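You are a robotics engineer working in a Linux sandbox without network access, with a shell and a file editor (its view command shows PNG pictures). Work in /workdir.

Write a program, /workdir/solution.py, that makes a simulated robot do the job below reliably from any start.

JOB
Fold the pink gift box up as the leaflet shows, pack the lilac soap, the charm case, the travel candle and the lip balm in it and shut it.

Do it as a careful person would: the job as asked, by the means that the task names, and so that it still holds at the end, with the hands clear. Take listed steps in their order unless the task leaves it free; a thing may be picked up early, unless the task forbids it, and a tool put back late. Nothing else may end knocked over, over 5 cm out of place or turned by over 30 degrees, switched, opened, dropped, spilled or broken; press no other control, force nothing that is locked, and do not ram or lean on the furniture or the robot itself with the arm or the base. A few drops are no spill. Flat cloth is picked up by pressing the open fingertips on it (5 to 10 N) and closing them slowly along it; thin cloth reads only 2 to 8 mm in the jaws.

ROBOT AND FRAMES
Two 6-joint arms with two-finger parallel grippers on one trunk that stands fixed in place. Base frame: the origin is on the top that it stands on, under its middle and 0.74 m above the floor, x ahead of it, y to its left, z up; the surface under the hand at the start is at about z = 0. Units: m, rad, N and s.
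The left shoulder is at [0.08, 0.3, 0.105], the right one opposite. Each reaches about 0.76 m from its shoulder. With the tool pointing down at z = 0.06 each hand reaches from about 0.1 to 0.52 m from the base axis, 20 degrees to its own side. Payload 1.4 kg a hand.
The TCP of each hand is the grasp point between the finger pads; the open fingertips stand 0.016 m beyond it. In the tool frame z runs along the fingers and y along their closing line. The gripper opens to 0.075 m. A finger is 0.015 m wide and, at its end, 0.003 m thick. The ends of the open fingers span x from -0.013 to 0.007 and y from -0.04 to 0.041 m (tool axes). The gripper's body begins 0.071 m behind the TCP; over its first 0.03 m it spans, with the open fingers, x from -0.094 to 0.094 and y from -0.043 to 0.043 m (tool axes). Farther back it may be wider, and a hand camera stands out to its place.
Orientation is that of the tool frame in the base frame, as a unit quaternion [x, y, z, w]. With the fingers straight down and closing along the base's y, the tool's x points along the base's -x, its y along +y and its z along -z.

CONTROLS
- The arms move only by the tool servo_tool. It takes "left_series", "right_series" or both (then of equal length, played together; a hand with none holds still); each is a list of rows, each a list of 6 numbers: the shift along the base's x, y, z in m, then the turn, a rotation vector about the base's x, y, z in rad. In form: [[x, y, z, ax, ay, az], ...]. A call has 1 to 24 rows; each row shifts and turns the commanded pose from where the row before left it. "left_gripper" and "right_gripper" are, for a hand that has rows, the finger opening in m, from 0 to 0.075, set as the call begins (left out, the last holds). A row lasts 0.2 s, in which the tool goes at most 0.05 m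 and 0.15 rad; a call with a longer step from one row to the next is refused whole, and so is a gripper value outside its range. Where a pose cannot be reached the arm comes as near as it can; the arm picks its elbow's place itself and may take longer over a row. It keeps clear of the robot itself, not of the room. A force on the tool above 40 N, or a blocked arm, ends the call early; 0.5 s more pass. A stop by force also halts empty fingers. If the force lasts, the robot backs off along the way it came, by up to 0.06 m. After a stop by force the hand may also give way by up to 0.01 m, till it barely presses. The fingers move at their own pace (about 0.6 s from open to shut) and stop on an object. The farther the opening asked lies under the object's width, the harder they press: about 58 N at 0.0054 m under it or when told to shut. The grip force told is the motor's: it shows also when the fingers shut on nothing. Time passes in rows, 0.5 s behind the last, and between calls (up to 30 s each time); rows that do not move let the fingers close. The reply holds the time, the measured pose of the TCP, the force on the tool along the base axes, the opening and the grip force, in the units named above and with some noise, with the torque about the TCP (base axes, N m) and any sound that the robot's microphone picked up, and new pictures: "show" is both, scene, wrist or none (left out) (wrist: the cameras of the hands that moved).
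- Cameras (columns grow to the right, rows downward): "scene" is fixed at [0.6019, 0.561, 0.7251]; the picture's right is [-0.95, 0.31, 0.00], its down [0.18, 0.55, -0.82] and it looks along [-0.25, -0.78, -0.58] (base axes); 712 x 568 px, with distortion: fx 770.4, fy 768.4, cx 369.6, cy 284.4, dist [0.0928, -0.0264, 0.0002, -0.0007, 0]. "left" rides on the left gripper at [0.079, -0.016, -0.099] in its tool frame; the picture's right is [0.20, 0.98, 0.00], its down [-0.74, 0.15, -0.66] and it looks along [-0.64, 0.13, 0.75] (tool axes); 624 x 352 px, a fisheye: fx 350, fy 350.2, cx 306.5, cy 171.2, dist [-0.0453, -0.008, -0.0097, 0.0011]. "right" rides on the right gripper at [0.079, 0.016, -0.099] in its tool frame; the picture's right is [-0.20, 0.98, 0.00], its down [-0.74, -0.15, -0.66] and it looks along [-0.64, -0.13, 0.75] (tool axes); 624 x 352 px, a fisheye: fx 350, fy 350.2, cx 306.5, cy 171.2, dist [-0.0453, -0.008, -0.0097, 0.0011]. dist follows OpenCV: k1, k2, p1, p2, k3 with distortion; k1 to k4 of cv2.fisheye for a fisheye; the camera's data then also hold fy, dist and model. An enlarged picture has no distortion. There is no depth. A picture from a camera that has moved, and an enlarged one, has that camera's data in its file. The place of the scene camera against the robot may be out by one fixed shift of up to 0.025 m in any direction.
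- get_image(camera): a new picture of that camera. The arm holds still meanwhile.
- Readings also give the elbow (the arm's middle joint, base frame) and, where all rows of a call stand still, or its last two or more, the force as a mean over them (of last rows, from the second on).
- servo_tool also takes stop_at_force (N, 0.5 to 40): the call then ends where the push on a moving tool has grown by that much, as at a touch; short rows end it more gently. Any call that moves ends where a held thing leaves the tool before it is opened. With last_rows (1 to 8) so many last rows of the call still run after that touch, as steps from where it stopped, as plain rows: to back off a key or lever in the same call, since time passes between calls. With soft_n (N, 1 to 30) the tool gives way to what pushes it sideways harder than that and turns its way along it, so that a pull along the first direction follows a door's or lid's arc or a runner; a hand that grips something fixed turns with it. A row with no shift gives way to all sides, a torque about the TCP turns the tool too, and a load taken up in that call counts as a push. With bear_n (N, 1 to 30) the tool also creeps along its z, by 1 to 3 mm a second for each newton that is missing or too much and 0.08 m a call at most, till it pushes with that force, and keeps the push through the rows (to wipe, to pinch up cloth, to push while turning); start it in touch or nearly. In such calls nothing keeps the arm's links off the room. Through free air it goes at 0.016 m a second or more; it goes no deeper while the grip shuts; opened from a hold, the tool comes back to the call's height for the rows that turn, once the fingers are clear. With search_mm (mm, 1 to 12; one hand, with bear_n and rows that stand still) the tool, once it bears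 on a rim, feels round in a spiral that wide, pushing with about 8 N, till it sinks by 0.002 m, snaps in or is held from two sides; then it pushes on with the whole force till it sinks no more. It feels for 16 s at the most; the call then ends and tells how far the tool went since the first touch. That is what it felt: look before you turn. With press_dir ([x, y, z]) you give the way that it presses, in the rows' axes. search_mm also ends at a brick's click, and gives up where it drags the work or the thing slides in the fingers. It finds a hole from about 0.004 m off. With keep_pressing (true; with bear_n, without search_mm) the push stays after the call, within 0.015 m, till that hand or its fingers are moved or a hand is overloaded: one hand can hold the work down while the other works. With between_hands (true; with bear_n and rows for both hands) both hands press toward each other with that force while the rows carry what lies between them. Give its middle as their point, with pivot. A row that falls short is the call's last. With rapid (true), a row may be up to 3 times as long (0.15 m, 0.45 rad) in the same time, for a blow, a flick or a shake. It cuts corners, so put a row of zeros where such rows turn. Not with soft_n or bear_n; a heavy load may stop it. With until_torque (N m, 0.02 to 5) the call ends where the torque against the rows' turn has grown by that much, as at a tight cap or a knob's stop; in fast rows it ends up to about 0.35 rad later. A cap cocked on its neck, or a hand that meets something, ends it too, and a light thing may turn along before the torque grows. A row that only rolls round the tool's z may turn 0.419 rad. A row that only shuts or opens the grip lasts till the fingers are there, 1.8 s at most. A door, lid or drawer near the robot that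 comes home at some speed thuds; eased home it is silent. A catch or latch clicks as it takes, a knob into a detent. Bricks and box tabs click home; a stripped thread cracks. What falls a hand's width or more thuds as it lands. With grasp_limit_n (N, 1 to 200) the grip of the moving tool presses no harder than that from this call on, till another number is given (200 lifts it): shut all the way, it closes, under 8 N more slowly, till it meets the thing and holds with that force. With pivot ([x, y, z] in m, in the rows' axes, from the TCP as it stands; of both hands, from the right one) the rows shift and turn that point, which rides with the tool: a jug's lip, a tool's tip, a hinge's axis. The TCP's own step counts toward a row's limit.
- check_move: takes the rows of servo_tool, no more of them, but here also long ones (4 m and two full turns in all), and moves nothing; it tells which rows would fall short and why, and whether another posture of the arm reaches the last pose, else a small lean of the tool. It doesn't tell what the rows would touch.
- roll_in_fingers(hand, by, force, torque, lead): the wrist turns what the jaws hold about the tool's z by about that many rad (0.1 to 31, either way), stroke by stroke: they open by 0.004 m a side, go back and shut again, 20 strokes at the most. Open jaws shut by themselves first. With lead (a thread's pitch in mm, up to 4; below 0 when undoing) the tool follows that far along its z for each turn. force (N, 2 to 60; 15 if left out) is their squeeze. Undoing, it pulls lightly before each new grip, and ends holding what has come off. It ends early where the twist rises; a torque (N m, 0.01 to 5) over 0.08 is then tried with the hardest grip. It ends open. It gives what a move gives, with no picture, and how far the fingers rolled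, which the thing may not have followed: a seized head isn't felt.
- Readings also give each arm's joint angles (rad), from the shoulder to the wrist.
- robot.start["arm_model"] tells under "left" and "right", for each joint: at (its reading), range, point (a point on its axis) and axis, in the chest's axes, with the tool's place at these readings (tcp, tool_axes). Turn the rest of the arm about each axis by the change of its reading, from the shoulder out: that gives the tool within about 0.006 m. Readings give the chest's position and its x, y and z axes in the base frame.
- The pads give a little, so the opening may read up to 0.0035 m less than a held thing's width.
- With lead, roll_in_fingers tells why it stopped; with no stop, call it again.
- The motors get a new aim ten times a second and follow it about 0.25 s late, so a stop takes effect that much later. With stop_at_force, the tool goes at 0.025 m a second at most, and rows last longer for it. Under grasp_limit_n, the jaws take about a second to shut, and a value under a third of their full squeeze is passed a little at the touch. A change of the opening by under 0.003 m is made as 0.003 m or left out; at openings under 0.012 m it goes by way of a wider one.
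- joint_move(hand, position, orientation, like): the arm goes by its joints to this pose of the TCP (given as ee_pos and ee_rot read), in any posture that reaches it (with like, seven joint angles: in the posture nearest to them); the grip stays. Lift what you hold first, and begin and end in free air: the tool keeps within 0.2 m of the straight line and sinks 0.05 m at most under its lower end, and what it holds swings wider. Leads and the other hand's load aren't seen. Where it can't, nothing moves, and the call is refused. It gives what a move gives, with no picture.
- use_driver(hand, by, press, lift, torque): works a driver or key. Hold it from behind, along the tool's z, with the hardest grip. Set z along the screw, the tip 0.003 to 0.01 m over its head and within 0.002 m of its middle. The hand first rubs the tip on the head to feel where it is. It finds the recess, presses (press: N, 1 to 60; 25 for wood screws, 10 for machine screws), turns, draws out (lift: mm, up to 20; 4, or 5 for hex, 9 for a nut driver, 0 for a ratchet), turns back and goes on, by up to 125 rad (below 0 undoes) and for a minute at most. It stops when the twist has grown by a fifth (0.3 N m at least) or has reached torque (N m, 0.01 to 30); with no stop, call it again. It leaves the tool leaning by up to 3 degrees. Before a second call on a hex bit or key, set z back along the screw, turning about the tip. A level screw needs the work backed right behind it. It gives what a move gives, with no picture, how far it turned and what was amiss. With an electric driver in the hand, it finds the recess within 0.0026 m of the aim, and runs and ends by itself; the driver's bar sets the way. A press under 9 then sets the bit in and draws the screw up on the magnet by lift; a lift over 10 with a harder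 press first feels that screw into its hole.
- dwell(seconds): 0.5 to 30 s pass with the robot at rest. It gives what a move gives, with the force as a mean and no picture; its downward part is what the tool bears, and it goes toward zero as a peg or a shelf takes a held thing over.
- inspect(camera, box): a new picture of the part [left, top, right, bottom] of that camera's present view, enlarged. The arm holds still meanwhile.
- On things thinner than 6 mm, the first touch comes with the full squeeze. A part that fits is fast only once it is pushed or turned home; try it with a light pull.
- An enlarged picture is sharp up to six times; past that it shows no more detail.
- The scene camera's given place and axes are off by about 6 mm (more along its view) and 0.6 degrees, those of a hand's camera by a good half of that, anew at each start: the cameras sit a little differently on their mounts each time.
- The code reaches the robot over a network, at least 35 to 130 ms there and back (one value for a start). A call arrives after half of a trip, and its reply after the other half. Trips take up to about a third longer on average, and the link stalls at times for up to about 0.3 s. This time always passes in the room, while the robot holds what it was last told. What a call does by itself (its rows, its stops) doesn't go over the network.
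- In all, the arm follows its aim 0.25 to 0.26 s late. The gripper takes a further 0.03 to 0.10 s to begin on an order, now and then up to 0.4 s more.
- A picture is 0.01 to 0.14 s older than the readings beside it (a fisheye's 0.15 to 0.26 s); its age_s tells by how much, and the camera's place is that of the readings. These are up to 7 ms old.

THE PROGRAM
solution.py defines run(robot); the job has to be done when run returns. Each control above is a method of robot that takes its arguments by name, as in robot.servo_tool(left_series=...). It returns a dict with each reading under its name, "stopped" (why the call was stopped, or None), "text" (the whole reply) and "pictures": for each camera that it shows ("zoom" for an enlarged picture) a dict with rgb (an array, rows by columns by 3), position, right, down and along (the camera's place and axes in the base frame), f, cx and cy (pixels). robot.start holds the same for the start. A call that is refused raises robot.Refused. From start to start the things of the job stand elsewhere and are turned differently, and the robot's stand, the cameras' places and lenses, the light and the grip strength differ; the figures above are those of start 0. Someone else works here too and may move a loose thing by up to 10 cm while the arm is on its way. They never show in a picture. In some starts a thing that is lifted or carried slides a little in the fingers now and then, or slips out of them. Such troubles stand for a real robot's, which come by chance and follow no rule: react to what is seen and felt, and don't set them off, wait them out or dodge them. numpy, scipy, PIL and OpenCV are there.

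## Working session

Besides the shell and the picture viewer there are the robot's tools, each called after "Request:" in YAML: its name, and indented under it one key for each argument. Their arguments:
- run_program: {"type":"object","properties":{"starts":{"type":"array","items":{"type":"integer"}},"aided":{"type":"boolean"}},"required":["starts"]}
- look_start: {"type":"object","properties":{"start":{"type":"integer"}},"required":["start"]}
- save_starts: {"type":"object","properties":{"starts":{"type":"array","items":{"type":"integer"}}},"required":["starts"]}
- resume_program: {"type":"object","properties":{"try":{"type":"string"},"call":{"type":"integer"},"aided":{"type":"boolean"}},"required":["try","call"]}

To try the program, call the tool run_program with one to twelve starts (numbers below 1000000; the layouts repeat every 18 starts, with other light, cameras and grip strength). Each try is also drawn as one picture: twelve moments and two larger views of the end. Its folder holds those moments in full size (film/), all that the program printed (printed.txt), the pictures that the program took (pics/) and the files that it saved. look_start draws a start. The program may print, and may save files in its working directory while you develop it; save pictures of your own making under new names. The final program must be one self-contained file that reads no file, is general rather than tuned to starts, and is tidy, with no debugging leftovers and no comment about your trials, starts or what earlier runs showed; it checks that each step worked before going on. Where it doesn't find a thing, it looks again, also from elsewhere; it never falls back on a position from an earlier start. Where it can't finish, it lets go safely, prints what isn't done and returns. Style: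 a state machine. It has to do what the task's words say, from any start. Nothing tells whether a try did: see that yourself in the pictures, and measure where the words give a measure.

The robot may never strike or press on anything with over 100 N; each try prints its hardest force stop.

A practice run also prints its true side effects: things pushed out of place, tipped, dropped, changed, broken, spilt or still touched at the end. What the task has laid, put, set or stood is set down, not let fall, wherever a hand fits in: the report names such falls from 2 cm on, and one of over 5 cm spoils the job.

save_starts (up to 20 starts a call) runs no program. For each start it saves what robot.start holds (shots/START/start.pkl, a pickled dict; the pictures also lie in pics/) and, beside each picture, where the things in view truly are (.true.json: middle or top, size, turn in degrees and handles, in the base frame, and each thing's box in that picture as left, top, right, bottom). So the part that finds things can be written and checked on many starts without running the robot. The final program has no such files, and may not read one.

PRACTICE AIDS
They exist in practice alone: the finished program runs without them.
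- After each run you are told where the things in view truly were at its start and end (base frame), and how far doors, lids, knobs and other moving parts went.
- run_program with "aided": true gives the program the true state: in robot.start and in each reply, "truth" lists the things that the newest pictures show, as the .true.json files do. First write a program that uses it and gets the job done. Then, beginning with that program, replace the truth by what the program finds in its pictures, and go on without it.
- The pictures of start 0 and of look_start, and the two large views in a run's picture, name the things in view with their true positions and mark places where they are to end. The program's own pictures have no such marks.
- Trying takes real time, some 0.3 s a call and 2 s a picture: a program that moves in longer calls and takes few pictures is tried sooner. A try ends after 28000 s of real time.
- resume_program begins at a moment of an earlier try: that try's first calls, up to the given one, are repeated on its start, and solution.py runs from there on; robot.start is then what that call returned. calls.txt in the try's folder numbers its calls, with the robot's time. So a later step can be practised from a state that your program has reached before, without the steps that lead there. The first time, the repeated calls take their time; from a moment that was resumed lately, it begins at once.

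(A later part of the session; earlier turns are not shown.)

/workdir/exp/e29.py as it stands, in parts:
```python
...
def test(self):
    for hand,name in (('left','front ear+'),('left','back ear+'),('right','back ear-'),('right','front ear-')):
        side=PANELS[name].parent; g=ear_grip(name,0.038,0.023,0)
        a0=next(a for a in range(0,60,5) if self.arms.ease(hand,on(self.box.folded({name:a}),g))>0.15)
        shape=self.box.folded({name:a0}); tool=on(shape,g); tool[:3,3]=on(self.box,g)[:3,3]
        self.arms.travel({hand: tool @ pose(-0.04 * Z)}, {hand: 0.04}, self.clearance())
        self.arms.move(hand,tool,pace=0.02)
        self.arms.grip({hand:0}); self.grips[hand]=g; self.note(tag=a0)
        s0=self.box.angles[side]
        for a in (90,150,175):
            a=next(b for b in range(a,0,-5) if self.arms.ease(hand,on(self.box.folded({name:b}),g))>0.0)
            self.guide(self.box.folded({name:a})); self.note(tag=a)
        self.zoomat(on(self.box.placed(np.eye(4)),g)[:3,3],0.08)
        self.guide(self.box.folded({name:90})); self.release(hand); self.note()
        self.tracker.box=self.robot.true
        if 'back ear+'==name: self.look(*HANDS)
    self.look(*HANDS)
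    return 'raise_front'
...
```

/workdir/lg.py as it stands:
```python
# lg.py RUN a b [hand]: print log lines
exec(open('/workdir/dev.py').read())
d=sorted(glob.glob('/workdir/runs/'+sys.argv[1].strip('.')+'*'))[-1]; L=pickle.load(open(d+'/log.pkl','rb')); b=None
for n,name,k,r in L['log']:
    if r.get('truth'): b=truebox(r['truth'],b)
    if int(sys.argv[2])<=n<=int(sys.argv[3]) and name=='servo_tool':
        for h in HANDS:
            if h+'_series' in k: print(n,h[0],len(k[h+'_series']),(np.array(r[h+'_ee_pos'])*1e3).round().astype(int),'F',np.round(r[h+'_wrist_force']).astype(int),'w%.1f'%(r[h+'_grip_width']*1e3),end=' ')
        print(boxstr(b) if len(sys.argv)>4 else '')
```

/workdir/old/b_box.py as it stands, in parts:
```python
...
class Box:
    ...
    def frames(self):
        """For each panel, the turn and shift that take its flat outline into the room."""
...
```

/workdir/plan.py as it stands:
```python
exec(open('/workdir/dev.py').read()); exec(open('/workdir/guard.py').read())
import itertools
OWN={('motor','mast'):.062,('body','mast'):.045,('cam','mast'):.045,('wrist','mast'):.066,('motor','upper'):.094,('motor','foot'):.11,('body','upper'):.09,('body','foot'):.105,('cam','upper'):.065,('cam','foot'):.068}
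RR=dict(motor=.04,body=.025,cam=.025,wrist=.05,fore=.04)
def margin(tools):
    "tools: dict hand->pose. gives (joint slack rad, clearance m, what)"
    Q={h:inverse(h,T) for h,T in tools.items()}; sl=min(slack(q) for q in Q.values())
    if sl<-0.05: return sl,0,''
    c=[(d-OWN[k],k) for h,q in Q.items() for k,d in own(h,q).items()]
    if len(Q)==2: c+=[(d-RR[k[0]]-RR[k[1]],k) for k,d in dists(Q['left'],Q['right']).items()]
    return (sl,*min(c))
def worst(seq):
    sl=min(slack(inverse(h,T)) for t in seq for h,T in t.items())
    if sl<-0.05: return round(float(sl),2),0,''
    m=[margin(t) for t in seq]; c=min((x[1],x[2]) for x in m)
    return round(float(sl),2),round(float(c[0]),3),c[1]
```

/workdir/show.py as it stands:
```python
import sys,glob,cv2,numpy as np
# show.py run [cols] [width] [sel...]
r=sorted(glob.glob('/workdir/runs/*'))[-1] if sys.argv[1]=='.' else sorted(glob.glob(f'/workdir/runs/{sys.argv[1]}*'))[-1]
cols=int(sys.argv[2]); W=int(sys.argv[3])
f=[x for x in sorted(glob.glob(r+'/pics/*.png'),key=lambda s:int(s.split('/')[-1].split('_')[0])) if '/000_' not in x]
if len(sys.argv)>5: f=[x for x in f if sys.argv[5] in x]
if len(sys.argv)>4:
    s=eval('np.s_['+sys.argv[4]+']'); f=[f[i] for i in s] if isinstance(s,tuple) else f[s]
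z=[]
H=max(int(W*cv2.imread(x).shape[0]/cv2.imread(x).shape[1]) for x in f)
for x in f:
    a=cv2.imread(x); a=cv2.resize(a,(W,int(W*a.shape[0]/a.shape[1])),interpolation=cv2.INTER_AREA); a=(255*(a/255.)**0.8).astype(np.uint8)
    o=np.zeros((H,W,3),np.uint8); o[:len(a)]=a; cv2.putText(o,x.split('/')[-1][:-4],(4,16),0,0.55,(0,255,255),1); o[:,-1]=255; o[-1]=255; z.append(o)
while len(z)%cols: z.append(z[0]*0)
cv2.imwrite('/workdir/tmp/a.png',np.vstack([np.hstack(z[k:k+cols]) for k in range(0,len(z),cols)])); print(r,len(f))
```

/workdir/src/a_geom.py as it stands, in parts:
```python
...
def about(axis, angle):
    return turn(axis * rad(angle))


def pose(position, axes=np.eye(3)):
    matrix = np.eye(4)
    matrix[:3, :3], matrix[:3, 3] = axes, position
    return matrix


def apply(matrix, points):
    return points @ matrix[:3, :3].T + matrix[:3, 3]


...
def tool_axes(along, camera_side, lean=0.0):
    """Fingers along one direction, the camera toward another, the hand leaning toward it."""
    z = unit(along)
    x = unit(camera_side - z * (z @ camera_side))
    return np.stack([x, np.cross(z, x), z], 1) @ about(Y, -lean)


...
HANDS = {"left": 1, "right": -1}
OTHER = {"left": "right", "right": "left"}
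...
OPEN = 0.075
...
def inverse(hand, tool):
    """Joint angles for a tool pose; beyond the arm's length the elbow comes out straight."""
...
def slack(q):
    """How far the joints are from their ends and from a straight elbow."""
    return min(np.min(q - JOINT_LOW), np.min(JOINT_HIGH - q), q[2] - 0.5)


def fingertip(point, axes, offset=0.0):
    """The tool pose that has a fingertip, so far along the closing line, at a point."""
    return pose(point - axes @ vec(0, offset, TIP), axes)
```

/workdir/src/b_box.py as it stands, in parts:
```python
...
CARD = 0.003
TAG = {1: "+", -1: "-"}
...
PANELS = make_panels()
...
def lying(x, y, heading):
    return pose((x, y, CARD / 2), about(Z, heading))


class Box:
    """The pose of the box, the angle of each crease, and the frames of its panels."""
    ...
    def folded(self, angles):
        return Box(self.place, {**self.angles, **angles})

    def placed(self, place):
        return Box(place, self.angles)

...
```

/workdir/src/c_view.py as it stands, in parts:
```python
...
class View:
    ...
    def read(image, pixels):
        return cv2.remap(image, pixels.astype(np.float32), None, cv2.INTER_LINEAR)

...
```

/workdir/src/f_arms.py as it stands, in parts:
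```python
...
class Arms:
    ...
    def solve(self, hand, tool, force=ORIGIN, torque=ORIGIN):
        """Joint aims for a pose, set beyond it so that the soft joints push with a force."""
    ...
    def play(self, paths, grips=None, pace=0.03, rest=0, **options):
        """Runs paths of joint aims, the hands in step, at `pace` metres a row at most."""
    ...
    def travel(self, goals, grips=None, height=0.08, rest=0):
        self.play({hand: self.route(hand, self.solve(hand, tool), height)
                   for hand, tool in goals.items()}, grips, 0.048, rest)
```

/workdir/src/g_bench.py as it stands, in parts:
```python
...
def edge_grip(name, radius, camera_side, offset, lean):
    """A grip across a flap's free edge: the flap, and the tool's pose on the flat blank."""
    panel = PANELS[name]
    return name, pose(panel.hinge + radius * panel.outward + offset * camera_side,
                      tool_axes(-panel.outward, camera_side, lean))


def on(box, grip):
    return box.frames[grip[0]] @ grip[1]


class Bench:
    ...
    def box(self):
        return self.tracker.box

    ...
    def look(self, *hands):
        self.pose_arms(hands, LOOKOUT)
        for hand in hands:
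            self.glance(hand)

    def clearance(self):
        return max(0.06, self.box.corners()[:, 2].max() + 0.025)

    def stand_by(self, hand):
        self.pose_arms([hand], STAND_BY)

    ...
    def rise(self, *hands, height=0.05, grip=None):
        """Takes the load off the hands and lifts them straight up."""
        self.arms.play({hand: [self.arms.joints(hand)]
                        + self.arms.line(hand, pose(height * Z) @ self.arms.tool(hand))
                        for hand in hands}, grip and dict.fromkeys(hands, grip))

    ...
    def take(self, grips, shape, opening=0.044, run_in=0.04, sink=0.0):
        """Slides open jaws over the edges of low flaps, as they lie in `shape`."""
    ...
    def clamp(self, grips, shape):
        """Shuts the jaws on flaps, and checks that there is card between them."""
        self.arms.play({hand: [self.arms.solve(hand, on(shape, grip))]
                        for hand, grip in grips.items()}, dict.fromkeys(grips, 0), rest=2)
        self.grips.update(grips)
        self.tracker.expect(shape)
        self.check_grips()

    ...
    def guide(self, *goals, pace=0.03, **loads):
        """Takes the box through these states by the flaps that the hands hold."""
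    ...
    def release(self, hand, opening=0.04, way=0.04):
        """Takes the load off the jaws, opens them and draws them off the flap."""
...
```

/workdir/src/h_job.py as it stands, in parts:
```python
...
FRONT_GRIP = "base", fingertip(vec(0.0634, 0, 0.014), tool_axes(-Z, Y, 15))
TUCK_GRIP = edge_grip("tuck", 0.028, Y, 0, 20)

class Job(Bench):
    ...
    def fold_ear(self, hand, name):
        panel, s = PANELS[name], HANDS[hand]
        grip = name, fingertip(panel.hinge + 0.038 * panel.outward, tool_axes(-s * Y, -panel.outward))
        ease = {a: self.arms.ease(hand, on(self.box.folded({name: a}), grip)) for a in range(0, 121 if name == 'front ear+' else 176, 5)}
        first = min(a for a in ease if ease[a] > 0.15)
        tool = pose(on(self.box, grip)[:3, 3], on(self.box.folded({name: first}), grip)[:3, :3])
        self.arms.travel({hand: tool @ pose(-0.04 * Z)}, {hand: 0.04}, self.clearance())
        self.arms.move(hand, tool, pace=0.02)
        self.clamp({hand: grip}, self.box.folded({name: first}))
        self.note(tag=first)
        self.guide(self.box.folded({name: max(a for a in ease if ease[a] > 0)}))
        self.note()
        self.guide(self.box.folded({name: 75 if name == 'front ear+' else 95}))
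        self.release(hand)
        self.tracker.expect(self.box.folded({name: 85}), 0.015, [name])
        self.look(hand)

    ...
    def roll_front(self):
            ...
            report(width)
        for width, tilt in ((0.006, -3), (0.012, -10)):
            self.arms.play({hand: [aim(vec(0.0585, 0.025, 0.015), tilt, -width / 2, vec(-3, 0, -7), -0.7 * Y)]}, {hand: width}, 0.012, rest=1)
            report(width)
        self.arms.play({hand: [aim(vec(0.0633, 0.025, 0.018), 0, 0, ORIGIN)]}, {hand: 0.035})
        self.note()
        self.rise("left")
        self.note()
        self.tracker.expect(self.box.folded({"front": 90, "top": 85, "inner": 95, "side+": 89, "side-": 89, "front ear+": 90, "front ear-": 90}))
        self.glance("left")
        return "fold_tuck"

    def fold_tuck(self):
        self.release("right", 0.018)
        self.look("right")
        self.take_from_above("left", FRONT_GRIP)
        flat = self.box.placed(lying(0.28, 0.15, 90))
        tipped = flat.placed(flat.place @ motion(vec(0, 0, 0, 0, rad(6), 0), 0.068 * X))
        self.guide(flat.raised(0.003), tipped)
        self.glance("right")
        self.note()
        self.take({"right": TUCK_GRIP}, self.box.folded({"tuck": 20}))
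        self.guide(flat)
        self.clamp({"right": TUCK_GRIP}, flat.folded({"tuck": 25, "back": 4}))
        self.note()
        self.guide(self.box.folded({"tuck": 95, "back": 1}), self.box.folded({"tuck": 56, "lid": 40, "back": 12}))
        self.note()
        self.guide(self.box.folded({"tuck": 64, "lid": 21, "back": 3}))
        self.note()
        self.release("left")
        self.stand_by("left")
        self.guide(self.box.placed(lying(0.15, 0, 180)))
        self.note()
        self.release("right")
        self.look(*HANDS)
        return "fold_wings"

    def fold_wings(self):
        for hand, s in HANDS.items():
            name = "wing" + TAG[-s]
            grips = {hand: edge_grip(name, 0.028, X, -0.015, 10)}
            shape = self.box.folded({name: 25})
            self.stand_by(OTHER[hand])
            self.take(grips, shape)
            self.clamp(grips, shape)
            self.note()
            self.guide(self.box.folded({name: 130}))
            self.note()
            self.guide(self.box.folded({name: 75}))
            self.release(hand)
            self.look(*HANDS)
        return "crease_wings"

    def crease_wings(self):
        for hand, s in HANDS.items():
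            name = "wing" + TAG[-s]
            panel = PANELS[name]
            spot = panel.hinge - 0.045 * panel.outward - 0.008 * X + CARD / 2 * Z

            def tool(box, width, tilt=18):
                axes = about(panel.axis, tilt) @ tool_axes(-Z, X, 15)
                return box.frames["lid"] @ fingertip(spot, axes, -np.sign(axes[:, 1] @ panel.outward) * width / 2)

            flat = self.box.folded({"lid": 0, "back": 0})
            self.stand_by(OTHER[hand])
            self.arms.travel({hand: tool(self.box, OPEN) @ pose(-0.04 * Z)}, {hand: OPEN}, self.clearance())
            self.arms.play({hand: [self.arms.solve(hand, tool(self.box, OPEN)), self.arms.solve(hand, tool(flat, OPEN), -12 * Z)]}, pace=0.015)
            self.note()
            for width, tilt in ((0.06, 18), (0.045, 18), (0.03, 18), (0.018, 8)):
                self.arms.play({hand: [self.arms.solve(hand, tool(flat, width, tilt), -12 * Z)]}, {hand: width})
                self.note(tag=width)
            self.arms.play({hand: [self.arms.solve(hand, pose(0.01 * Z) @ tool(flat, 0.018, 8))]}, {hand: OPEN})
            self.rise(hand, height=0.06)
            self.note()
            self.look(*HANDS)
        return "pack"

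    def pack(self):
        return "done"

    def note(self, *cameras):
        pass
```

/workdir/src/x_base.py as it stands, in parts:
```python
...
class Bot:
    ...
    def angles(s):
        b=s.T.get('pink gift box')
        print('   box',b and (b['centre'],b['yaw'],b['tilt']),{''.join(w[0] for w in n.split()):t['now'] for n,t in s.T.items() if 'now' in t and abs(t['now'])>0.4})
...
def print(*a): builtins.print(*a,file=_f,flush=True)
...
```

```bash
cd /workdir && ./out; python3 lg.py . 168 190 b
```

```text
== fold_tuck call 151 t 270 (266,44,2) h71 fr=89 to=78 in=101 s+88 fe+90 be+83 s-90 fe-90 be-84
   162  (284,146,9) h90 nose-6 roll-0 fr=90 to=78 in=102 s+88 fe+90 be+83 s-89 fe-90 be-84 | w 8.4 75.0 F [0, -1, 1] [1, 0, 0]
   166  (283,148,2) h90 li=4 tu=21 be+83 be-84 | w 8.4 2.1 F [0, 0, 2] [0, 0, 2]
   167  (281,148,3) h89 nose-1 roll+0 ba=26 li=15 tu=69 be+83 be-84 | w 8.4 2.1 F [-1, 1, 3] [0, -5, -2]
   168  (281,148,2) h89 ba=12 li=5 tu=72 be+83 be-84 | w 8.4 2.1 F [0, 2, 5] [2, 2, 1]
   173  (148,-7,3) h178 nose-1 roll+1 ba=12 li=5 tu=70 be+83 be-84 | w 74.4 2.1 F [-1, 0, 0] [-1, -2, 0]
== fold_wings call 180 t 315 (140,-7,2) h179 ba=5 tu=44 be+83 be-83
058, in run
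    j.state=getattr(j,j.state)()
            ~~~~~~~~~~~~~~~~~~^^
  File "solution.py", line 927, in fold_wings
    self.take(grips, shape)
    ~~~~~~~~~^^^^^^^^^^^^^^
  File "solution.py", line 692, in take
    self.arms.play({hand: self.arms.line(hand, tool) for hand, tool in tools.items()},
    ~~~~~~~~~~~~~~^^^^^^^^^^^^^^^^^^^^^^^^^^^^^^^^^^^^^^^^^^^^^^^^^^^^^^^^^^^^^^^^^^^^
                   pace=0.02)
                   ^^^^^^^^^^
  File "solution.py", line 542, in play
    raise Trouble(reason)
<run_path>.Trouble: stopped in row 3 (left hand): the force on the tool passed its limit at 40 N (the readings are from after the stop); the commanded

== END fold_wings call 185 t 326 (140,-7,2) h179 ba=5 tu=44 be+83 be-83
168 l 3 [280 207  34] F [0 2 5] w8.4 168 r 3 [281 -75  82] F [2 2 1] w2.1 (281,148,2) h89 ba=12 li=5 tu=72 be+83 be-84
169 l 1 [280 207  34] F [0 1 1] w8.4 (281,148,2) h89 ba=12 li=5 tu=72 be+83 be-84
170 l 1 [280 207  34] F [1 0 0] w39.6 (281,150,2) h89 ba=12 li=5 tu=72 be+83 be-84
171 l 2 [268 209  68] F [ 0  0 -1] w39.6 (281,150,2) h89 ba=12 li=5 tu=71 be+83 be-84
172 l 7 [358 284 139] F [-2  0  0] w74.4 (280,151,2) h89 ba=12 li=5 tu=71 be+83 be-84
173 r 12 [376   0  84] F [-1 -2  0] w2.1 (148,-7,3) h178 nose-1 roll+1 ba=12 li=5 tu=70 be+83 be-84
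174 r 1 [376  -1  84] F [1 1 0] w2.1 (148,-7,3) h179 nose-1 roll+1 ba=12 li=5 tu=70 be+83 be-84
175 r 1 [375  -1  83] F [1 0 1] w39.9 (140,-7,2) h179 ba=5 tu=44 be+83 be-83
176 r 2 [373 -14 108] F [ 0  0 -1] w39.9 (140,-7,2) h179 ba=5 tu=44 be+83 be-83
177 l 24 [315  82 243] F [2 0 0] w74.4 177 r 24 [307 -71 231] F [1 0 1] w75.0 (140,-7,2) h179 ba=5 tu=44 be+83 be-83
178 l 3 [315  82 243] F [1 1 0] w74.4 178 r 3 [312 -82 243] F [ 2  1 -1] w75.0 (140,-7,2) h179 ba=5 tu=44 be+83 be-83
181 r 16 [ 356 -285  135] F [-1  0 -1] w75.0 (140,-7,2) h179 ba=5 tu=44 be+83 be-83
182 l 14 [330 138  34] F [0 0 2] w43.5 (140,-7,2) h179 ba=5 tu=44 be+83 be-83
183 l 1 [330 138  33] F [1 1 5] w43.2 (140,-7,2) h179 ba=5 tu=44 be+83 be-83
184 l 1 [330 138  33] F [ 1 -1  5] w43.2 (140,-7,2) h179 ba=5 tu=44 be+83 be-83
185 l 3 [335 127  35] F [0 1 0] w43.5 (140,-7,2) h179 ba=5 tu=44 be+83 be-83
```

```bash
cd /workdir
cat > tmp/t.py <<'E'
exec(open('/workdir/plan.py').read())
base={"front":90,"top":80,"inner":100,"side+":89,"side-":89,"front ear+":90,"front ear-":90,"back ear+":84,"back ear-":84,"tuck":46,"back":22}
for hand,s in HANDS.items():
    name="wing"+TAG[-s]; res=[]
    for x,y,h,lean in itertools.product((0.13,0.15,0.18),(-0.06,-0.03,0,0.03,0.06),(165,180,195),(10,20)):
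        g=edge_grip(name,0.028,X,-0.015,lean); b=Box(lying(x,y,h),base)
        seq=[{hand:on(b.folded({name:a}),g)} for a in (25,60,90,115,130)]
        seq.append({hand:pose(0.04*b.place[:3,:3]@PANELS[name].outward)@seq[0][hand]})
        res.append((worst(seq),x,y,h,lean))
    res.sort(key=lambda r:-min(r[0][0],r[0][1]*8))
    print(hand,*res[:8],[r for r in res if r[1:4]==(0.15,0,180)],sep='\n')
# closing by left
res=[]
for x,y,h,lean,side in itertools.product((0.2,0.24,0.28),(-0.05,0,0.05,0.1),(70,90,110,130),(0,10,20),(1,)):
    g=edge_grip("tuck",0.028,side*Y,0,lean); b=Box(lying(x,y,h),base)
    seq=[{'left':on(b.folded(dict(back=ba,lid=li,tuck=tu)),g)} for ba,li,tu in ((20,0,65),(50,4,50),(90,5,45),(90,35,35),(90,62,28))]
    seq.append({'left':seq[0]['left']@pose(-0.04*Z)})
    seq.append({'left':seq[4]['left']@pose(-0.04*Z)})
    res.append((worst(seq),x,y,h,lean))
res.sort(key=lambda r:-min(r[0][0],r[0][1]*8)); print(*res[:12],sep='\n')
E
python3 tmp/t.py
```

```text
left
((0.39, 0.148, ('cam', 'mast')), 0.18, 0, 165, 20)
((0.34, 0.118, ('cam', 'mast')), 0.15, 0, 165, 20)
((0.32, 0.101, ('cam', 'mast')), 0.13, 0.03, 165, 20)
((0.32, 0.12, ('cam', 'mast')), 0.15, 0.03, 165, 20)
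((0.32, 0.15, ('cam', 'mast')), 0.18, 0.03, 165, 20)
((0.3, 0.098, ('cam', 'upper')), 0.18, 0.06, 180, 20)
((0.29, 0.107, ('cam', 'upper')), 0.13, 0.06, 165, 10)
((0.29, 0.122, ('cam', 'upper')), 0.15, 0.06, 165, 10)
[((0.06, 0.094, ('cam', 'upper')), 0.15, 0, 180, 20), ((-0.04, 0.089, ('cam', 'upper')), 0.15, 0, 180, 10)]
right
((0.39, 0.148, ('cam', 'mast')), 0.18, 0, 195, 20)
((0.34, 0.118, ('cam', 'mast')), 0.15, 0, 195, 20)
((0.32, 0.1, ('cam', 'mast')), 0.13, -0.03, 195, 20)
((0.32, 0.12, ('cam', 'mast')), 0.15, -0.03, 195, 20)
((0.32, 0.15, ('cam', 'mast')), 0.18, -0.03, 195, 20)
((0.3, 0.098, ('cam', 'upper')), 0.18, -0.06, 180, 20)
((0.29, 0.107, ('cam', 'upper')), 0.13, -0.06, 195, 10)
((0.29, 0.122, ('cam', 'upper')), 0.15, -0.06, 195, 10)
[((0.06, 0.094, ('cam', 'upper')), 0.15, 0, 180, 20), ((-0.04, 0.089, ('cam', 'upper')), 0.15, 0, 180, 10)]
((-0.26, 0, ''), 0.2, -0.05, 70, 10)
((-0.26, 0, ''), 0.2, -0.05, 70, 20)
((-0.26, 0, ''), 0.2, 0, 70, 20)
((-0.26, 0, ''), 0.24, -0.05, 70, 10)
((-0.26, 0, ''), 0.24, -0.05, 70, 20)
((-0.26, 0, ''), 0.24, -0.05, 90, 10)
((-0.26, 0, ''), 0.24, 0, 70, 20)
((-0.26, 0, ''), 0.24, 0, 90, 10)
((-0.26, 0, ''), 0.28, -0.05, 70, 10)
((-0.26, 0, ''), 0.28, -0.05, 70, 20)
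((-0.26, 0, ''), 0.28, -0.05, 90, 0)
((-0.26, 0, ''), 0.28, -0.05, 90, 10)
```

```bash
cd /workdir && cat > tmp/t.py <<'E'
exec(open('/workdir/plan.py').read())
base={"front":90,"top":80,"inner":100,"side+":89,"side-":89,"front ear+":90,"front ear-":90,"back ear+":84,"back ear-":84,"tuck":46,"back":22}
res=[]
for x,y,h,lean,side in itertools.product((0.2,0.25,0.3,0.33),(-0.1,-0.05,0,0.05,0.1,0.15),(70,90,110,130,150,170),(0,20),(1,-1)):
    g=edge_grip("tuck",0.028,side*Y,0,lean); b=Box(lying(x,y,h),base)
    seq=[{'left':on(b.folded(dict(back=ba,lid=li,tuck=tu)),g)} for ba,li,tu in ((25,0,65),(55,4,55),(90,5,50),(90,35,35),(90,62,28))]
    seq.append({'left':seq[0]['left']@pose(-0.035*Z)})
    seq.append({'left':seq[4]['left']@pose(-0.035*Z)})
    res.append((worst(seq),x,y,h,lean,side,[round(float(slack(inverse('left',t['left']))),2) for t in seq]))
res.sort(key=lambda r:-min(r[0][0],r[0][1]*8)-0.01*sum(r[-1])); print(*res[:14],sep='\n')
E
python3 tmp/t.py
```

```text
((-0.12, 0, ''), 0.2, 0.15, 170, 20, -1, [0.29, 0.63, 0.58, 0.31, -0.09, 0.15, -0.12])
((-0.13, 0, ''), 0.3, 0.1, 90, 20, 1, [0.13, 0.65, 0.82, 0.48, -0.12, -0.08, -0.13])
((-0.13, 0, ''), 0.2, 0.15, 110, 0, 1, [0.13, 0.51, 0.66, 0.31, -0.09, -0.03, -0.13])
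((-0.14, 0, ''), 0.2, 0.15, 150, 0, -1, [0.12, 0.52, 0.62, 0.33, -0.03, -0.04, -0.14])
((-0.14, 0, ''), 0.2, 0.15, 130, 20, 1, [0.11, 0.47, 0.46, -0.14, 0.02, -0.06, 0.08])
((-0.18, 0, ''), 0.2, 0.15, 90, 20, 1, [0.33, 0.64, 0.61, 0.3, -0.14, 0.19, -0.18])
((-0.2, 0, ''), 0.2, 0.1, 170, 20, -1, [0.28, 0.66, 0.66, 0.38, -0.19, 0.14, -0.2])
((-0.2, 0, ''), 0.2, 0.1, 110, 0, -1, [0.02, 0.43, 0.41, 0.05, -0.05, -0.2, 0.04])
((-0.22, 0, ''), 0.2, 0.1, 150, 0, 1, [0.07, 0.31, 0.21, -0.04, 0.11, -0.11, -0.22])
((-0.23, 0, ''), 0.25, 0.15, 110, 0, 1, [0.0, 0.48, 0.76, 0.33, -0.19, -0.23, -0.21])
((-0.25, 0, ''), 0.2, 0.15, 170, 0, -1, [0.15, 0.48, 0.63, 0.18, -0.21, -0.0, -0.25])
((-0.25, 0, ''), 0.2, 0.1, 90, 0, 1, [0.01, 0.47, 0.72, 0.32, -0.23, -0.22, -0.25])
((-0.26, 0, ''), 0.2, 0, 170, 20, -1, [0.11, 0.64, 0.86, 0.45, -0.03, -0.26, -0.04])
((-0.26, 0, ''), 0.25, -0.05, 70, 20, 1, [-0.26, 0.52, 1.0, 0.66, 0.03, -0.26, -0.01])
```

```bash
cd /workdir && python3 - <<'E'
s=open('src/h_job.py').read()
s=s.replace('{"tuck": 56, "lid": 40, "back": 12}','{"tuck": 48, "lid": 8, "back": 54}').replace('{"tuck": 64, "lid": 21, "back": 3}','{"tuck": 52, "lid": 4, "back": 30}')
old=s[s.index('    def fold_wings'):s.index('    def crease_wings')]
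new='''    def fold_wings(self):
        for hand, s in HANDS.items():
            name = "wing" + TAG[-s]
            grips = {hand: edge_grip(name, 0.028, X, -0.015, 20)}
            shape = self.box.folded({name: 20})
            self.stand_by(OTHER[hand])
            self.take(grips, shape, sink=0.006)
            self.clamp(grips, shape)
            self.note()
            self.guide(self.box.placed(lying(0.17, 0, 180 - 12 * s)).folded({name: 135}))
            self.note()
            self.guide(self.box.folded({name: 75}))
            self.guide(self.box.placed(lying(0.15, 0, 180) if s > 0 else lying(0.27, 0.1, 90)))
            self.note()
            self.release(hand)
            self.look(*HANDS)
        return "crease_wings"

'''
s=s.replace(old,new)
open('src/h_job.py','w').write(s)
E
./mkdev from=046:fold_tuck && python3 dry.py | cut -c1-220
```

```text
resume 046_start15 call 150
== fold_tuck call 151 t 0 (266,44,2) h71 fr=89 to=78 in=101 s+88 fe+90 be+83 s-90 fe-90 be-84
   warn ['look', 'pose_arms'] {('body', 'body'): 0.024}
"back": 1}), self.box.folded({"tuck": 48, "lid": 8, "back": 54}))
    ~~~~~~~~~~^^^^^^^^^^^^^^^^^^^^^^^^^^^^^^^^^^^^^^^^^^^^^^^^^^^^^^^^^^^^^^^^^^^^^^^^^^^^^^^^^^^^^^^^^^^^^^^
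  File "/workdir/solution.py", line 720, in guide
    self.arms.play({hand: [self.arms.solve(hand, on(box, grip),
                           ~~~~~~~~~~~~~~~^^^^^^^^^^^^^^^^^^^^^
                                           loads[hand][1] * box.frames[loads[hand][0]][:3, 2])
                                           ^^^^^^^^^^^^^^^^^^^^^^^^^^^^^^^^^^^^^^^^^^^^^^^^^^^
  File "/workdir/solution.py", line 517, in solve
    raise Trouble(f"the {hand} hand cannot reach its goal")
Trouble: the right hand cannot reach its goal

== END fold_tuck call 164 t 22 (266,44,2) h71 fr=89 to=78 in=101 s+88 fe+90 be+83 s-90 fe-90 be-84
```

```bash
cd /workdir && cat > tmp/t.py <<'E'
exec(open('/workdir/plan.py').read())
base={"front":90,"top":80,"inner":100,"side+":89,"side-":89,"front ear+":90,"front ear-":90,"back ear+":84,"back ear-":84}
res=[]
for x,y,h,lean in itertools.product((0.2,0.24,0.28),(0.0,0.05,0.1,0.15,0.2),(70,80,90,100,110,120),(10,20,30)):
    g=edge_grip("tuck",0.028,Y,0,lean); b=Box(lying(x,y,h),base)
    seq=[{'right':on(b.folded(dict(back=ba,lid=li,tuck=tu)),g),'left':on(b,FRONT_GRIP)} for ba,li,tu in ((5,0,22),(0,0,60),(1,0,95),(50,6,46))]
    seq.append({'right':pose(0.04*b.place[:3,:3]@-X)@seq[0]['right']})
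    res.append((worst(seq),x,y,h,lean,[round(float(slack(inverse('right',t['right']))),2) for t in seq]))
res.sort(key=lambda r:-min(r[0][0],r[0][1]*8)-0.01*sum(r[-1])); print(*res[:14],sep='\n')
E
python3 tmp/t.py
```

```text
((0.4, 0.072, ('body', 'upper')), 0.28, 0.15, 120, 30, [0.44, 1.02, 1.09, 0.46, 0.4])
((0.39, 0.104, ('body', 'upper')), 0.28, 0.1, 110, 30, [0.43, 0.79, 0.92, 0.46, 0.39])
((0.38, 0.072, ('body', 'upper')), 0.24, 0.1, 110, 30, [0.43, 0.63, 0.8, 0.43, 0.38])
((0.37, 0.099, ('body', 'upper')), 0.28, 0.1, 120, 30, [0.39, 0.96, 1.05, 0.54, 0.37])
((0.37, 0.079, ('body', 'upper')), 0.28, 0.15, 110, 30, [0.52, 0.83, 1.06, 0.37, 0.45])
((0.37, 0.083, ('cam', 'mast')), 0.28, 0.05, 120, 30, [0.37, 0.9, 0.94, 0.6, 0.38])
((0.37, 0.069, ('cam', 'mast')), 0.24, 0.1, 120, 30, [0.39, 0.89, 0.92, 0.53, 0.37])
((0.37, 0.078, ('cam', 'mast')), 0.28, 0.0, 110, 30, [0.37, 0.82, 0.72, 0.57, 0.4])
((0.37, 0.09, ('cam', 'mast')), 0.28, 0.05, 110, 30, [0.38, 0.78, 0.8, 0.53, 0.37])
((0.37, 0.055, ('cam', 'mast')), 0.24, 0.05, 110, 30, [0.37, 0.63, 0.68, 0.48, 0.37])
((0.37, 0.076, ('cam', 'upper')), 0.28, 0.05, 100, 30, [0.4, 0.54, 0.7, 0.42, 0.37])
((0.37, 0.062, ('cam', 'upper')), 0.28, 0.0, 100, 30, [0.37, 0.58, 0.61, 0.47, 0.39])
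((0.37, 0.045, ('cam', 'mast')), 0.24, 0.05, 120, 30, [0.37, 0.88, 0.8, 0.58, 0.38])
((0.38, 0.045, ('body', 'upper')), 0.2, 0.1, 110, 30, [0.43, 0.49, 0.71, 0.38, 0.38])
```

```bash
cd /workdir && sed -i 's/TUCK_GRIP = edge_grip("tuck", 0.028, Y, 0, 20)/TUCK_GRIP = edge_grip("tuck", 0.027, Y, 0, 25)/; s/lying(0.28, 0.15, 90)/lying(0.27, 0.08, 108)/' src/h_job.py && ./mkdev from=046:fold_tuck && python3 dry.py | cut -c1-220
```

```text
resume 046_start15 call 150
== fold_tuck call 151 t 0 (266,44,2) h71 fr=89 to=78 in=101 s+88 fe+90 be+83 s-90 fe-90 be-84
   warn ['look', 'pose_arms'] {('body', 'body'): 0.024}
== fold_wings call 175 t 43 (266,44,2) h71 fr=89 to=78 in=101 s+88 fe+90 be+83 s-90 fe-90 be-84
    self.guide(self.box.placed(lying(0.15, 0, 180) if s > 0 else lying(0.27, 0.1, 90)))
    ~~~~~~~~~~^^^^^^^^^^^^^^^^^^^^^^^^^^^^^^^^^^^^^^^^^^^^^^^^^^^^^^^^^^^^^^^^^^^^^^^^^
  File "/workdir/solution.py", line 720, in guide
    self.arms.play({hand: [self.arms.solve(hand, on(box, grip),
                           ~~~~~~~~~~~~~~~^^^^^^^^^^^^^^^^^^^^^
                                           loads[hand][1] * box.frames[loads[hand][0]][:3, 2])
                                           ^^^^^^^^^^^^^^^^^^^^^^^^^^^^^^^^^^^^^^^^^^^^^^^^^^^
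  File "/workdir/solution.py", line 517, in solve
    raise Trouble(f"the {hand} hand cannot reach its goal")
Trouble: the right hand cannot reach its goal

== END fold_wings call 192 t 86 (266,44,2) h71 fr=89 to=78 in=101 s+88 fe+90 be+83 s-90 fe-90 be-84
```

```bash
cd /workdir && python3 - <<'E'
s=open('src/h_job.py').read()
s=s.replace('''    def fold_wings(self):
        for hand, s in HANDS.items():''','''    def fold_wings(self):
        for hand, s in reversed(HANDS.items()):''').replace('lying(0.15, 0, 180) if s > 0','lying(0.15, 0, 180) if s < 0')
open('src/h_job.py','w').write(s)
E
./mkdev from=046:fold_tuck && python3 dry.py | cut -c1-220
```

```text
resume 046_start15 call 150
== fold_tuck call 151 t 0 (266,44,2) h71 fr=89 to=78 in=101 s+88 fe+90 be+83 s-90 fe-90 be-84
   warn ['look', 'pose_arms'] {('body', 'body'): 0.024}
== fold_wings call 175 t 43 (266,44,2) h71 fr=89 to=78 in=101 s+88 fe+90 be+83 s-90 fe-90 be-84
== crease_wings call 198 t 98 (266,44,2) h71 fr=89 to=78 in=101 s+88 fe+90 be+83 s-90 fe-90 be-84
kdir/solution.py", line 1060, in run
    j.state=getattr(j,j.state)()
            ~~~~~~~~~~~~~~~~~~^^
  File "/workdir/solution.py", line 951, in crease_wings
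    self.arms.travel({hand: tool(self.box, OPEN) @ pose(-0.04 * Z)}, {hand: OPEN}, self.clearance())
    ~~~~~~~~~~~~~~~~^^^^^^^^^^^^^^^^^^^^^^^^^^^^^^^^^^^^^^^^^^^^^^^^^^^^^^^^^^^^^^^^^^^^^^^^^^^^^^^^
  File "/workdir/solution.py", line 591, in travel
    self.play({hand: self.route(hand, self.solve(hand, tool), height)
                                      ~~~~~~~~~~^^^^^^^^^^^^
  File "/workdir/solution.py", line 517, in solve
    raise Trouble(f"the {hand} hand cannot reach its goal")
Trouble: the right hand cannot reach its goal

== END crease_wings call 211 t 128 (266,44,2) h71 fr=89 to=78 in=101 s+88 fe+90 be+83 s-90 fe-90 be-84
```

```bash
cd /workdir && python3 - <<'E'
s=open('src/h_job.py').read()
old=s[s.index('    def fold_wings'):s.index('    def pack')]
new='''    def next_wing(self):
        hand = "right" if self.box.angles["wing+"] < 82 else "left"
        return hand, "wing" + TAG[-HANDS[hand]]

    def fold_wing(self):
        hand, name = self.next_wing()
        grips = {hand: edge_grip(name, 0.028, X, -0.015, 20)}
        shape = self.box.folded({name: 20})
        self.stand_by(OTHER[hand])
        self.take(grips, shape, sink=0.006)
        self.clamp(grips, shape)
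        self.note()
        self.guide(self.box.placed(lying(0.17, 0, 180 - 12 * HANDS[hand])).folded({name: 135}))
        self.note()
        self.guide(self.box.folded({name: 75}))
        self.guide(self.box.placed(lying(0.15, 0, 180) if hand == "right" else lying(0.25, 0.1, 100)))
        self.note()
        self.release(hand)
        self.look(hand)
        return "crease_wing"

    def crease_wing(self):
        hand, name = self.next_wing()
        panel = PANELS[name]
        spot = panel.hinge - 0.045 * panel.outward - 0.008 * X + CARD / 2 * Z

        def tool(box, width, tilt=18):
            axes = box.place[:3, :3] @ about(panel.axis, tilt) @ tool_axes(-Z, X, 15)
            return fingertip(apply(box.frames["lid"], spot), axes, panel.outward[1] * width / 2 * -1)

        flat = self.box.folded({"lid": 0, "back": 0})
        self.arms.travel({hand: tool(self.box, OPEN, 0) @ pose(-0.05 * Z)}, {hand: OPEN}, self.clearance())
        self.arms.play({hand: [self.arms.solve(hand, tool(self.box, OPEN, 0)), self.arms.solve(hand, tool(flat, OPEN, 5), -12 * Z)]}, pace=0.015)
        self.note('zoom')
        for width, tilt in ((0.055, 12), (0.042, 18), (0.03, 18), (0.018, 8)):
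            self.arms.play({hand: [self.arms.solve(hand, tool(flat, width, tilt), -12 * Z)]}, {hand: width})
            self.note(tag=width)
        self.note('zoom')
        self.arms.play({hand: [self.arms.solve(hand, pose(0.01 * Z) @ tool(flat, 0.018, 8))]}, {hand: OPEN})
        self.rise(hand, height=0.1)
        self.note()
        self.look(*HANDS)
        return "fold_wing" if hand == "right" else "pack"

'''
s=s.replace(old,new)
open('src/h_job.py','w').write(s)
E
python3 - <<'E'
exec(open('/workdir/dev.py').read())
for n in ('wing+','wing-'):
    p=PANELS[n]; a=about(p.axis,18)@tool_axes(-Z,X,15); print(n,a.T,-np.sign(a[:,1]@p.outward), -p.outward[1])
E
./mkdev from=046:fold_tuck last=crease_wing && python3 dry.py | cut -c1-220
```

```text
wing+ [[ 0.9659  0.08   -0.2462]
 [ 0.     -0.9511 -0.309 ]
 [-0.2588  0.2985 -0.9187]] 1.0 -1.0
wing- [[ 0.9659 -0.08   -0.2462]
 [ 0.     -0.9511  0.309 ]
 [-0.2588 -0.2985 -0.9187]] -1.0 1.0
resume 046_start15 call 150
== fold_tuck call 151 t 0 (266,44,2) h71 fr=89 to=78 in=101 s+88 fe+90 be+83 s-90 fe-90 be-84
   warn ['look', 'pose_arms'] {('body', 'body'): 0.024}
== fold_wings call 175 t 43 (266,44,2) h71 fr=89 to=78 in=101 s+88 fe+90 be+83 s-90 fe-90 be-84
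Traceback (most recent call last):
  File "/workdir/solution.py", line 1062, in run
    j.state=getattr(j,j.state)()
            ~~~~~~~^^^^^^^^^^^
AttributeError: 'Dev' object has no attribute 'fold_wings'. Did you mean: 'fold_wing'?

== END fold_wings call 175 t 43 (266,44,2) h71 fr=89 to=78 in=101 s+88 fe+90 be+83 s-90 fe-90 be-84
```

```bash
cd /workdir && sed -i 's/panel.outward\[1\] \* width \/ 2 \* -1/panel.outward[1] * width \/ 2/; s/return "fold_wings"/return "fold_wing"/' src/h_job.py && ./mkdev from=046:fold_tuck last=crease_wing && python3 dry.py | cut -c1-220 && ./mkdev from=046:fold_tuck
```

```text
resume 046_start15 call 150
== fold_tuck call 151 t 0 (266,44,2) h71 fr=89 to=78 in=101 s+88 fe+90 be+83 s-90 fe-90 be-84
   warn ['look', 'pose_arms'] {('body', 'body'): 0.024}
== fold_wing call 175 t 43 (266,44,2) h71 fr=89 to=78 in=101 s+88 fe+90 be+83 s-90 fe-90 be-84
== END crease_wing call 186 t 69 (266,44,2) h71 fr=89 to=78 in=101 s+88 fe+90 be+83 s-90 fe-90 be-84

resume 046_start15 call 150
```

Request:
resume_program:
  try: "046_start15"
  call: 150
  aided: true

```text
start 15: the program ran to its end; ended at 375 s after 65 calls; force stops 0; side effects: none; picture: runs/053_start15/film.png
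truly, at the start (base frame, m): pink gift box middle [0.198, 0.074, 0.002], turned 91.0 degrees; lilac soap middle [0.235, -0.197, 0.013], turned -100.0 degrees; pink gift box inside top [0.197, 0.074, 0.003], turned 91.0 degrees; charm case middle [0.198, -0.108, 0.015], turned -169.0 degrees; travel candle middle [0.369, 0.265, 0.014], turned 104.0 degrees; lip balm middle [0.21, 0.448, 0.012], turned -155.0 degrees; pink gift box right front ear middle [0.286, 0.189, 0.002], turned to -0.0 degrees (shut 90.0, open 0.0); pink gift box inner wall middle [0.336, 0.078, 0.002], turned to 0.0 degrees (shut 90.0, open 0.0); pink gift box right side middle [0.196, 0.187, 0.002], turned to 0.0 degrees (shut 90.0, open 0.0); pink gift box wall top middle [0.311, 0.077, 0.002], turned to -0.0 degrees (shut 90.0, open 0.0); pink gift box front wall middle [0.287, 0.076, 0.002], turned to -0.0 degrees (shut 90.0, open 0.0); pink gift box left front ear middle [0.291, -0.036, 0.002], turned to -0.0 degrees (shut 90.0, open 0.0); pink gift box right back ear middle [0.108, 0.185, 0.002], turned to 0.0 degrees (shut 90.0, open 0.0); pink gift box left side middle [0.201, -0.039, 0.002], turned to 0.0 degrees (shut 90.0, open 0.0); pink gift box back wall middle [0.11, 0.072, 0.002], turned to -0.0 degrees (shut 90.0, open 0.0); pink gift box left back ear middle [0.113, -0.041, 0.002], turned to 0.0 degrees (shut 90.0, open 0.0)
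truly, at the end (base frame, m): pink gift box middle [0.136, -0.002, 0.002], turned -83.0 degrees; lilac soap middle [0.245, -0.428, 0.013], turned -126.0 degrees; pink gift box inside top [0.138, -0.002, 0.003], turned -83.0 degrees; charm case middle [0.273, -0.255, 0.021], turned 154.0 degrees; travel candle middle [0.306, 0.473, 0.014], turned 128.0 degrees; lip balm middle [0.21, 0.448, 0.012], turned -155.0 degrees; pink gift box right lid wing middle [0.315, -0.074, 0.037], turned to 67.4 degrees (shut 90.0, open 0.0); pink gift box lid middle [0.304, 0.018, 0.022], turned to -0.5 degrees (shut 90.0, open 0.0); pink gift box right back ear middle [0.21, -0.062, 0.024], turned to 83.2 degrees (shut 90.0, open 0.0); pink gift box lid flap middle [0.373, 0.027, 0.048], turned to 44.3 degrees (shut 90.0, open 0.0); pink gift box back wall middle [0.223, 0.008, 0.006], turned to 11.6 degrees (shut 90.0, open 0.0); pink gift box right side middle [0.147, -0.094, 0.023], turned to 88.4 degrees (shut 90.0, open 0.0); pink gift box left lid wing middle [0.294, 0.121, 0.023], turned to 0.5 degrees (shut 90.0, open 0.0); pink gift box left back ear middle [0.193, 0.073, 0.024], turned to 83.2 degrees (shut 90.0, open 0.0); pink gift box right front ear middle [0.081, -0.075, 0.024], turned to 89.5 degrees (shut 90.0, open 0.0); pink gift box inner wall middle [0.077, -0.01, 0.025], turned to 101.4 degrees (shut 90.0, open 0.0)
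truly, parts that move: pink gift box right front ear turns from 90 (shut) to 0 (open) degrees: -0 at the start, -0 to 89.8 on the way, 89.5 at the end; pink gift box inner wall turns from 90 (shut) to 0 (open) degrees: 0 at the start, 0 to 102.5 on the way, 101.4 at the end; pink gift box right side turns from 90 (shut) to 0 (open) degrees: 0 at the start, 0 to 88.6 on the way, 88.4 at the end; pink gift box wall top turns from 90 (shut) to 0 (open) degrees: -0 at the start, -0 to 78.4 on the way, 77.4 at the end; pink gift box front wall turns from 90 (shut) to 0 (open) degrees: -0 at the start, -0 to 90.3 on the way, 89.5 at the end; pink gift box left front ear turns from 90 (shut) to 0 (open) degrees: -0 at the start, -0 to -0 on the way, -0 at the end; pink gift box right back ear turns from 90 (shut) to 0 (open) degrees: 0 at the start, 0 to 83.5 on the way, 83.2 at the end; pink gift box left side turns from 90 (shut) to 0 (open) degrees: 0 at the start, 0 to 89.5 on the way, 88.4 at the end
```

```bash
cd /workdir && ./out
```

```text
== fold_tuck call 151 t 270 (266,44,2) h71 fr=89 to=78 in=101 s+88 fe+90 be+83 s-90 fe-90 be-84
   162  (274,74,9) h107 nose-6 roll+0 fr=90 to=78 in=102 s+88 fe+90 be+83 s-89 fe-90 be-84 | w 8.7 75.0 F [2, -2, 2] [0, 1, -1]
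   168  (274,76,3) h107 nose-2 roll+0 li=4 tu=22 be+83 be-84 | w 8.7 2.1 F [0, 1, 3] [1, -2, 0]
   169  (272,76,4) h107 nose-2 roll+0 ba=43 li=14 tu=53 be+83 be-84 | w 8.4 2.1 F [-2, 2, 3] [0, -4, -2]
   170  (272,76,3) h107 nose-1 roll+0 ba=26 li=5 tu=56 be+83 be-84 | w 8.4 2.1 F [-1, 1, 4] [2, 0, 2]
   175  (145,-7,6) h179 nose-2 roll+1 ba=23 li=4 tu=57 be+84 be-84 | w 74.4 2.1 F [0, 0, 1] [-4, -3, -2]
== fold_wing call 181 t 316 (142,-8,2) h179 ba=13 tu=45 be+84 be-84
   187  (141,-9,4) h180 nose+2 roll-0 ba=12 tu=44 be+84 w+19 be-84 | w 74.4 2.1 F [-2, 0, -1] [2, 0, -1]
   188  (170,16,12) h-175 nose+7 roll+1 ba=12 tu=44 be+83 w+131 be-83 | w 74.4 2.1 F [-2, 0, -1] [-1, -4, 0]
   190  (140,-8,14) h-177 nose+7 roll+3 ba=12 tu=44 be+83 w+72 be-83 | w 74.4 2.1 F [-1, 0, -1] [2, 1, -1]
== crease_wing call 195 t 343 (139,-8,2) h-177 ba=12 tu=44 be+83 w+67 be-83
   197  (140,-8,15) h-177 nose+12 roll-0 ba=12 tu=44 be+83 w+67 be-83 | w 74.4 74.7 F [0, -1, 0] [-1, -4, 14]
   200 0.055 (141,-8,15) h-177 nose+12 roll-0 ba=12 tu=44 be+83 w+78 be-83 | w 74.4 54.3 F [0, 0, 0] [-1, -3, 13]
   201 0.042 (141,-8,15) h-177 nose+12 roll-0 ba=12 tu=44 be+83 w+98 be-83 | w 74.4 42.0 F [0, -1, 0] [-2, -4, 13]
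   202 0.03 (140,-8,15) h-177 nose+12 roll-0 ba=12 tu=44 be+83 w+116 be-83 | w 74.4 30.6 F [0, 0, 0] [-1, -3, 14]
   203 0.018 (139,-5,15) h-175 nose+11 roll-0 ba=11 tu=44 be+83 w+106 be-83 | w 74.4 19.5 F [-1, 1, -1] [0, 0, 16]
   203  (139,-5,15) h-175 nose+11 roll-0 ba=11 tu=44 be+83 w+106 be-83 | w 74.4 19.5 F [-1, 1, -1] [0, 0, 16]
   206  (136,-3,2) h-174 ba=12 tu=44 be+83 w+67 be-83 | w 74.4 74.7 F [-1, 0, 0] [0, 0, -2]
== fold_wing call 209 t 363 (136,-3,2) h-174 ba=12 tu=44 be+83 w+67 be-83
Traceback (most recent call last):
  File "solution.py", line 1062, in run
    j.state=getattr(j,j.state)()
            ~~~~~~~~~~~~~~~~~~^^
  File "solution.py", line 931, in fold_wing
    self.clamp(grips, shape)
    ~~~~~~~~~~^^^^^^^^^^^^^^
  File "solution.py", line 708, in clamp
    self.check_grips()
    ~~~~~~~~~~~~~~~~^^
  File "solution.py", line 713, in check_grips
    raise Trouble(f"the {hand} hand does not hold the {name} panel")
<run_path>.Trouble: the right hand does not hold the wing+ panel

== END fold_wing call 214 t 374 (136,-2,2) h-173 ba=12 tu=44 be+83 w+67 be-83
```

```bash
cd /workdir && python3 show.py . 2 600 0:2 zoom; python3 lg.py . 195 206
```

```text
/workdir/runs/053_start15 2
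196 r 16 [304 -79  93] F [1 1 1] w75.0 
197 r 8 [312 -80  22] F [-1 -4 14] w74.7 
200 r 1 [310 -67  26] F [-1 -3 13] w54.3 
201 r 1 [310 -61  26] F [-2 -4 13] w42.0 
202 r 1 [310 -58  24] F [-1 -3 14] w30.6 
203 r 1 [311 -62  22] F [ 0  0 16] w19.5 
205 r 2 [315 -56  30] F [-1 -2  0] w74.7 
206 r 5 [313 -62 118] F [ 0  0 -2] w74.7 
```

View /workdir/tmp/a.png

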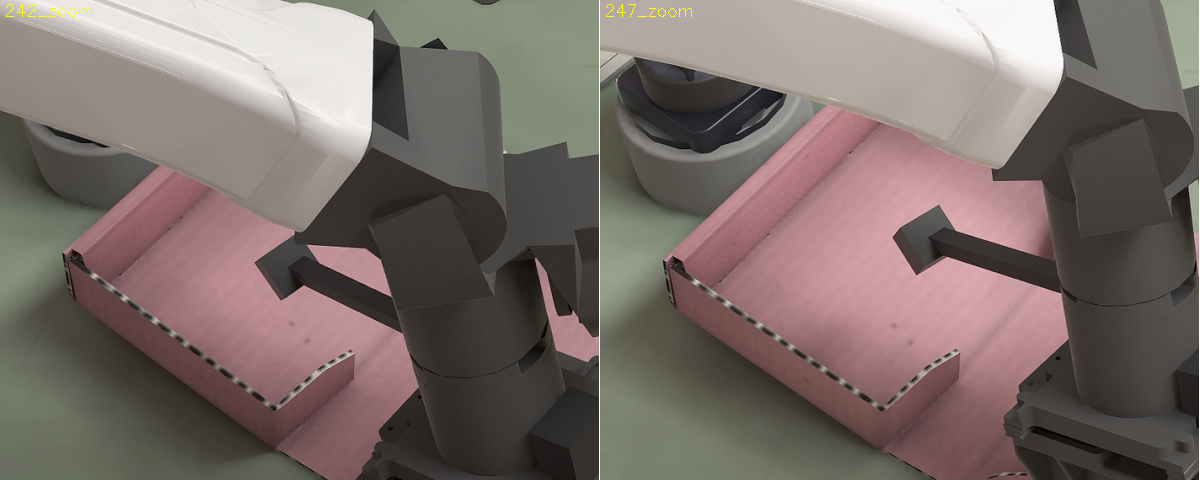

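```bash
cd /workdir && python3 - <<'E'
s=open('src/h_job.py').read()
old=s[s.index('    def crease_wing'):s.index('    def pack')]
new='''    def crease_wing(self):
        hand, name = self.next_wing()
        panel = PANELS[name]
        spot = panel.hinge - 0.052 * panel.outward - 0.008 * X + CARD / 2 * Z

        def tool(box, width, tilt):
            axes = box.place[:3, :3] @ about(panel.axis, tilt) @ tool_axes(-Z, X, 15)
            return fingertip(apply(box.frames["lid"], spot), axes, panel.outward[1] * width / 2)

        flat = self.box.folded({"lid": 0, "back": 0})
        self.arms.travel({hand: pose(0.045 * Z) @ tool(self.box, OPEN, 15)}, {hand: OPEN}, self.clearance())
        self.arms.play({hand: [self.arms.solve(hand, tool(self.box, OPEN, 15)), self.arms.solve(hand, tool(flat, OPEN, 18), -10 * Z)]}, pace=0.015)
        self.note()
        for width, tilt in ((0.058, 24), (0.044, 28), (0.032, 20), (0.027, 0)):
            self.arms.play({hand: [self.arms.solve(hand, tool(flat, width, tilt), -10 * Z)]}, {hand: width})
            self.note(tag=width)
        self.arms.play({hand: [self.arms.solve(hand, pose(0.01 * Z) @ tool(flat, 0.027, 8))]})
        self.rise(hand, height=0.08)
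        self.note()
        self.look(*HANDS)
        return "fold_wing" if hand == "right" else "pack"

'''
s=s.replace(old,new).replace('"lid": 8, "back": 54}','"lid": 8, "back": 66}').replace('{"tuck": 48, "lid": 8','{"tuck": 42, "lid": 8')
open('src/h_job.py','w').write(s)
E
./mkdev from=053:crease_wing
```

```text
resume 053_start15 call 195
```

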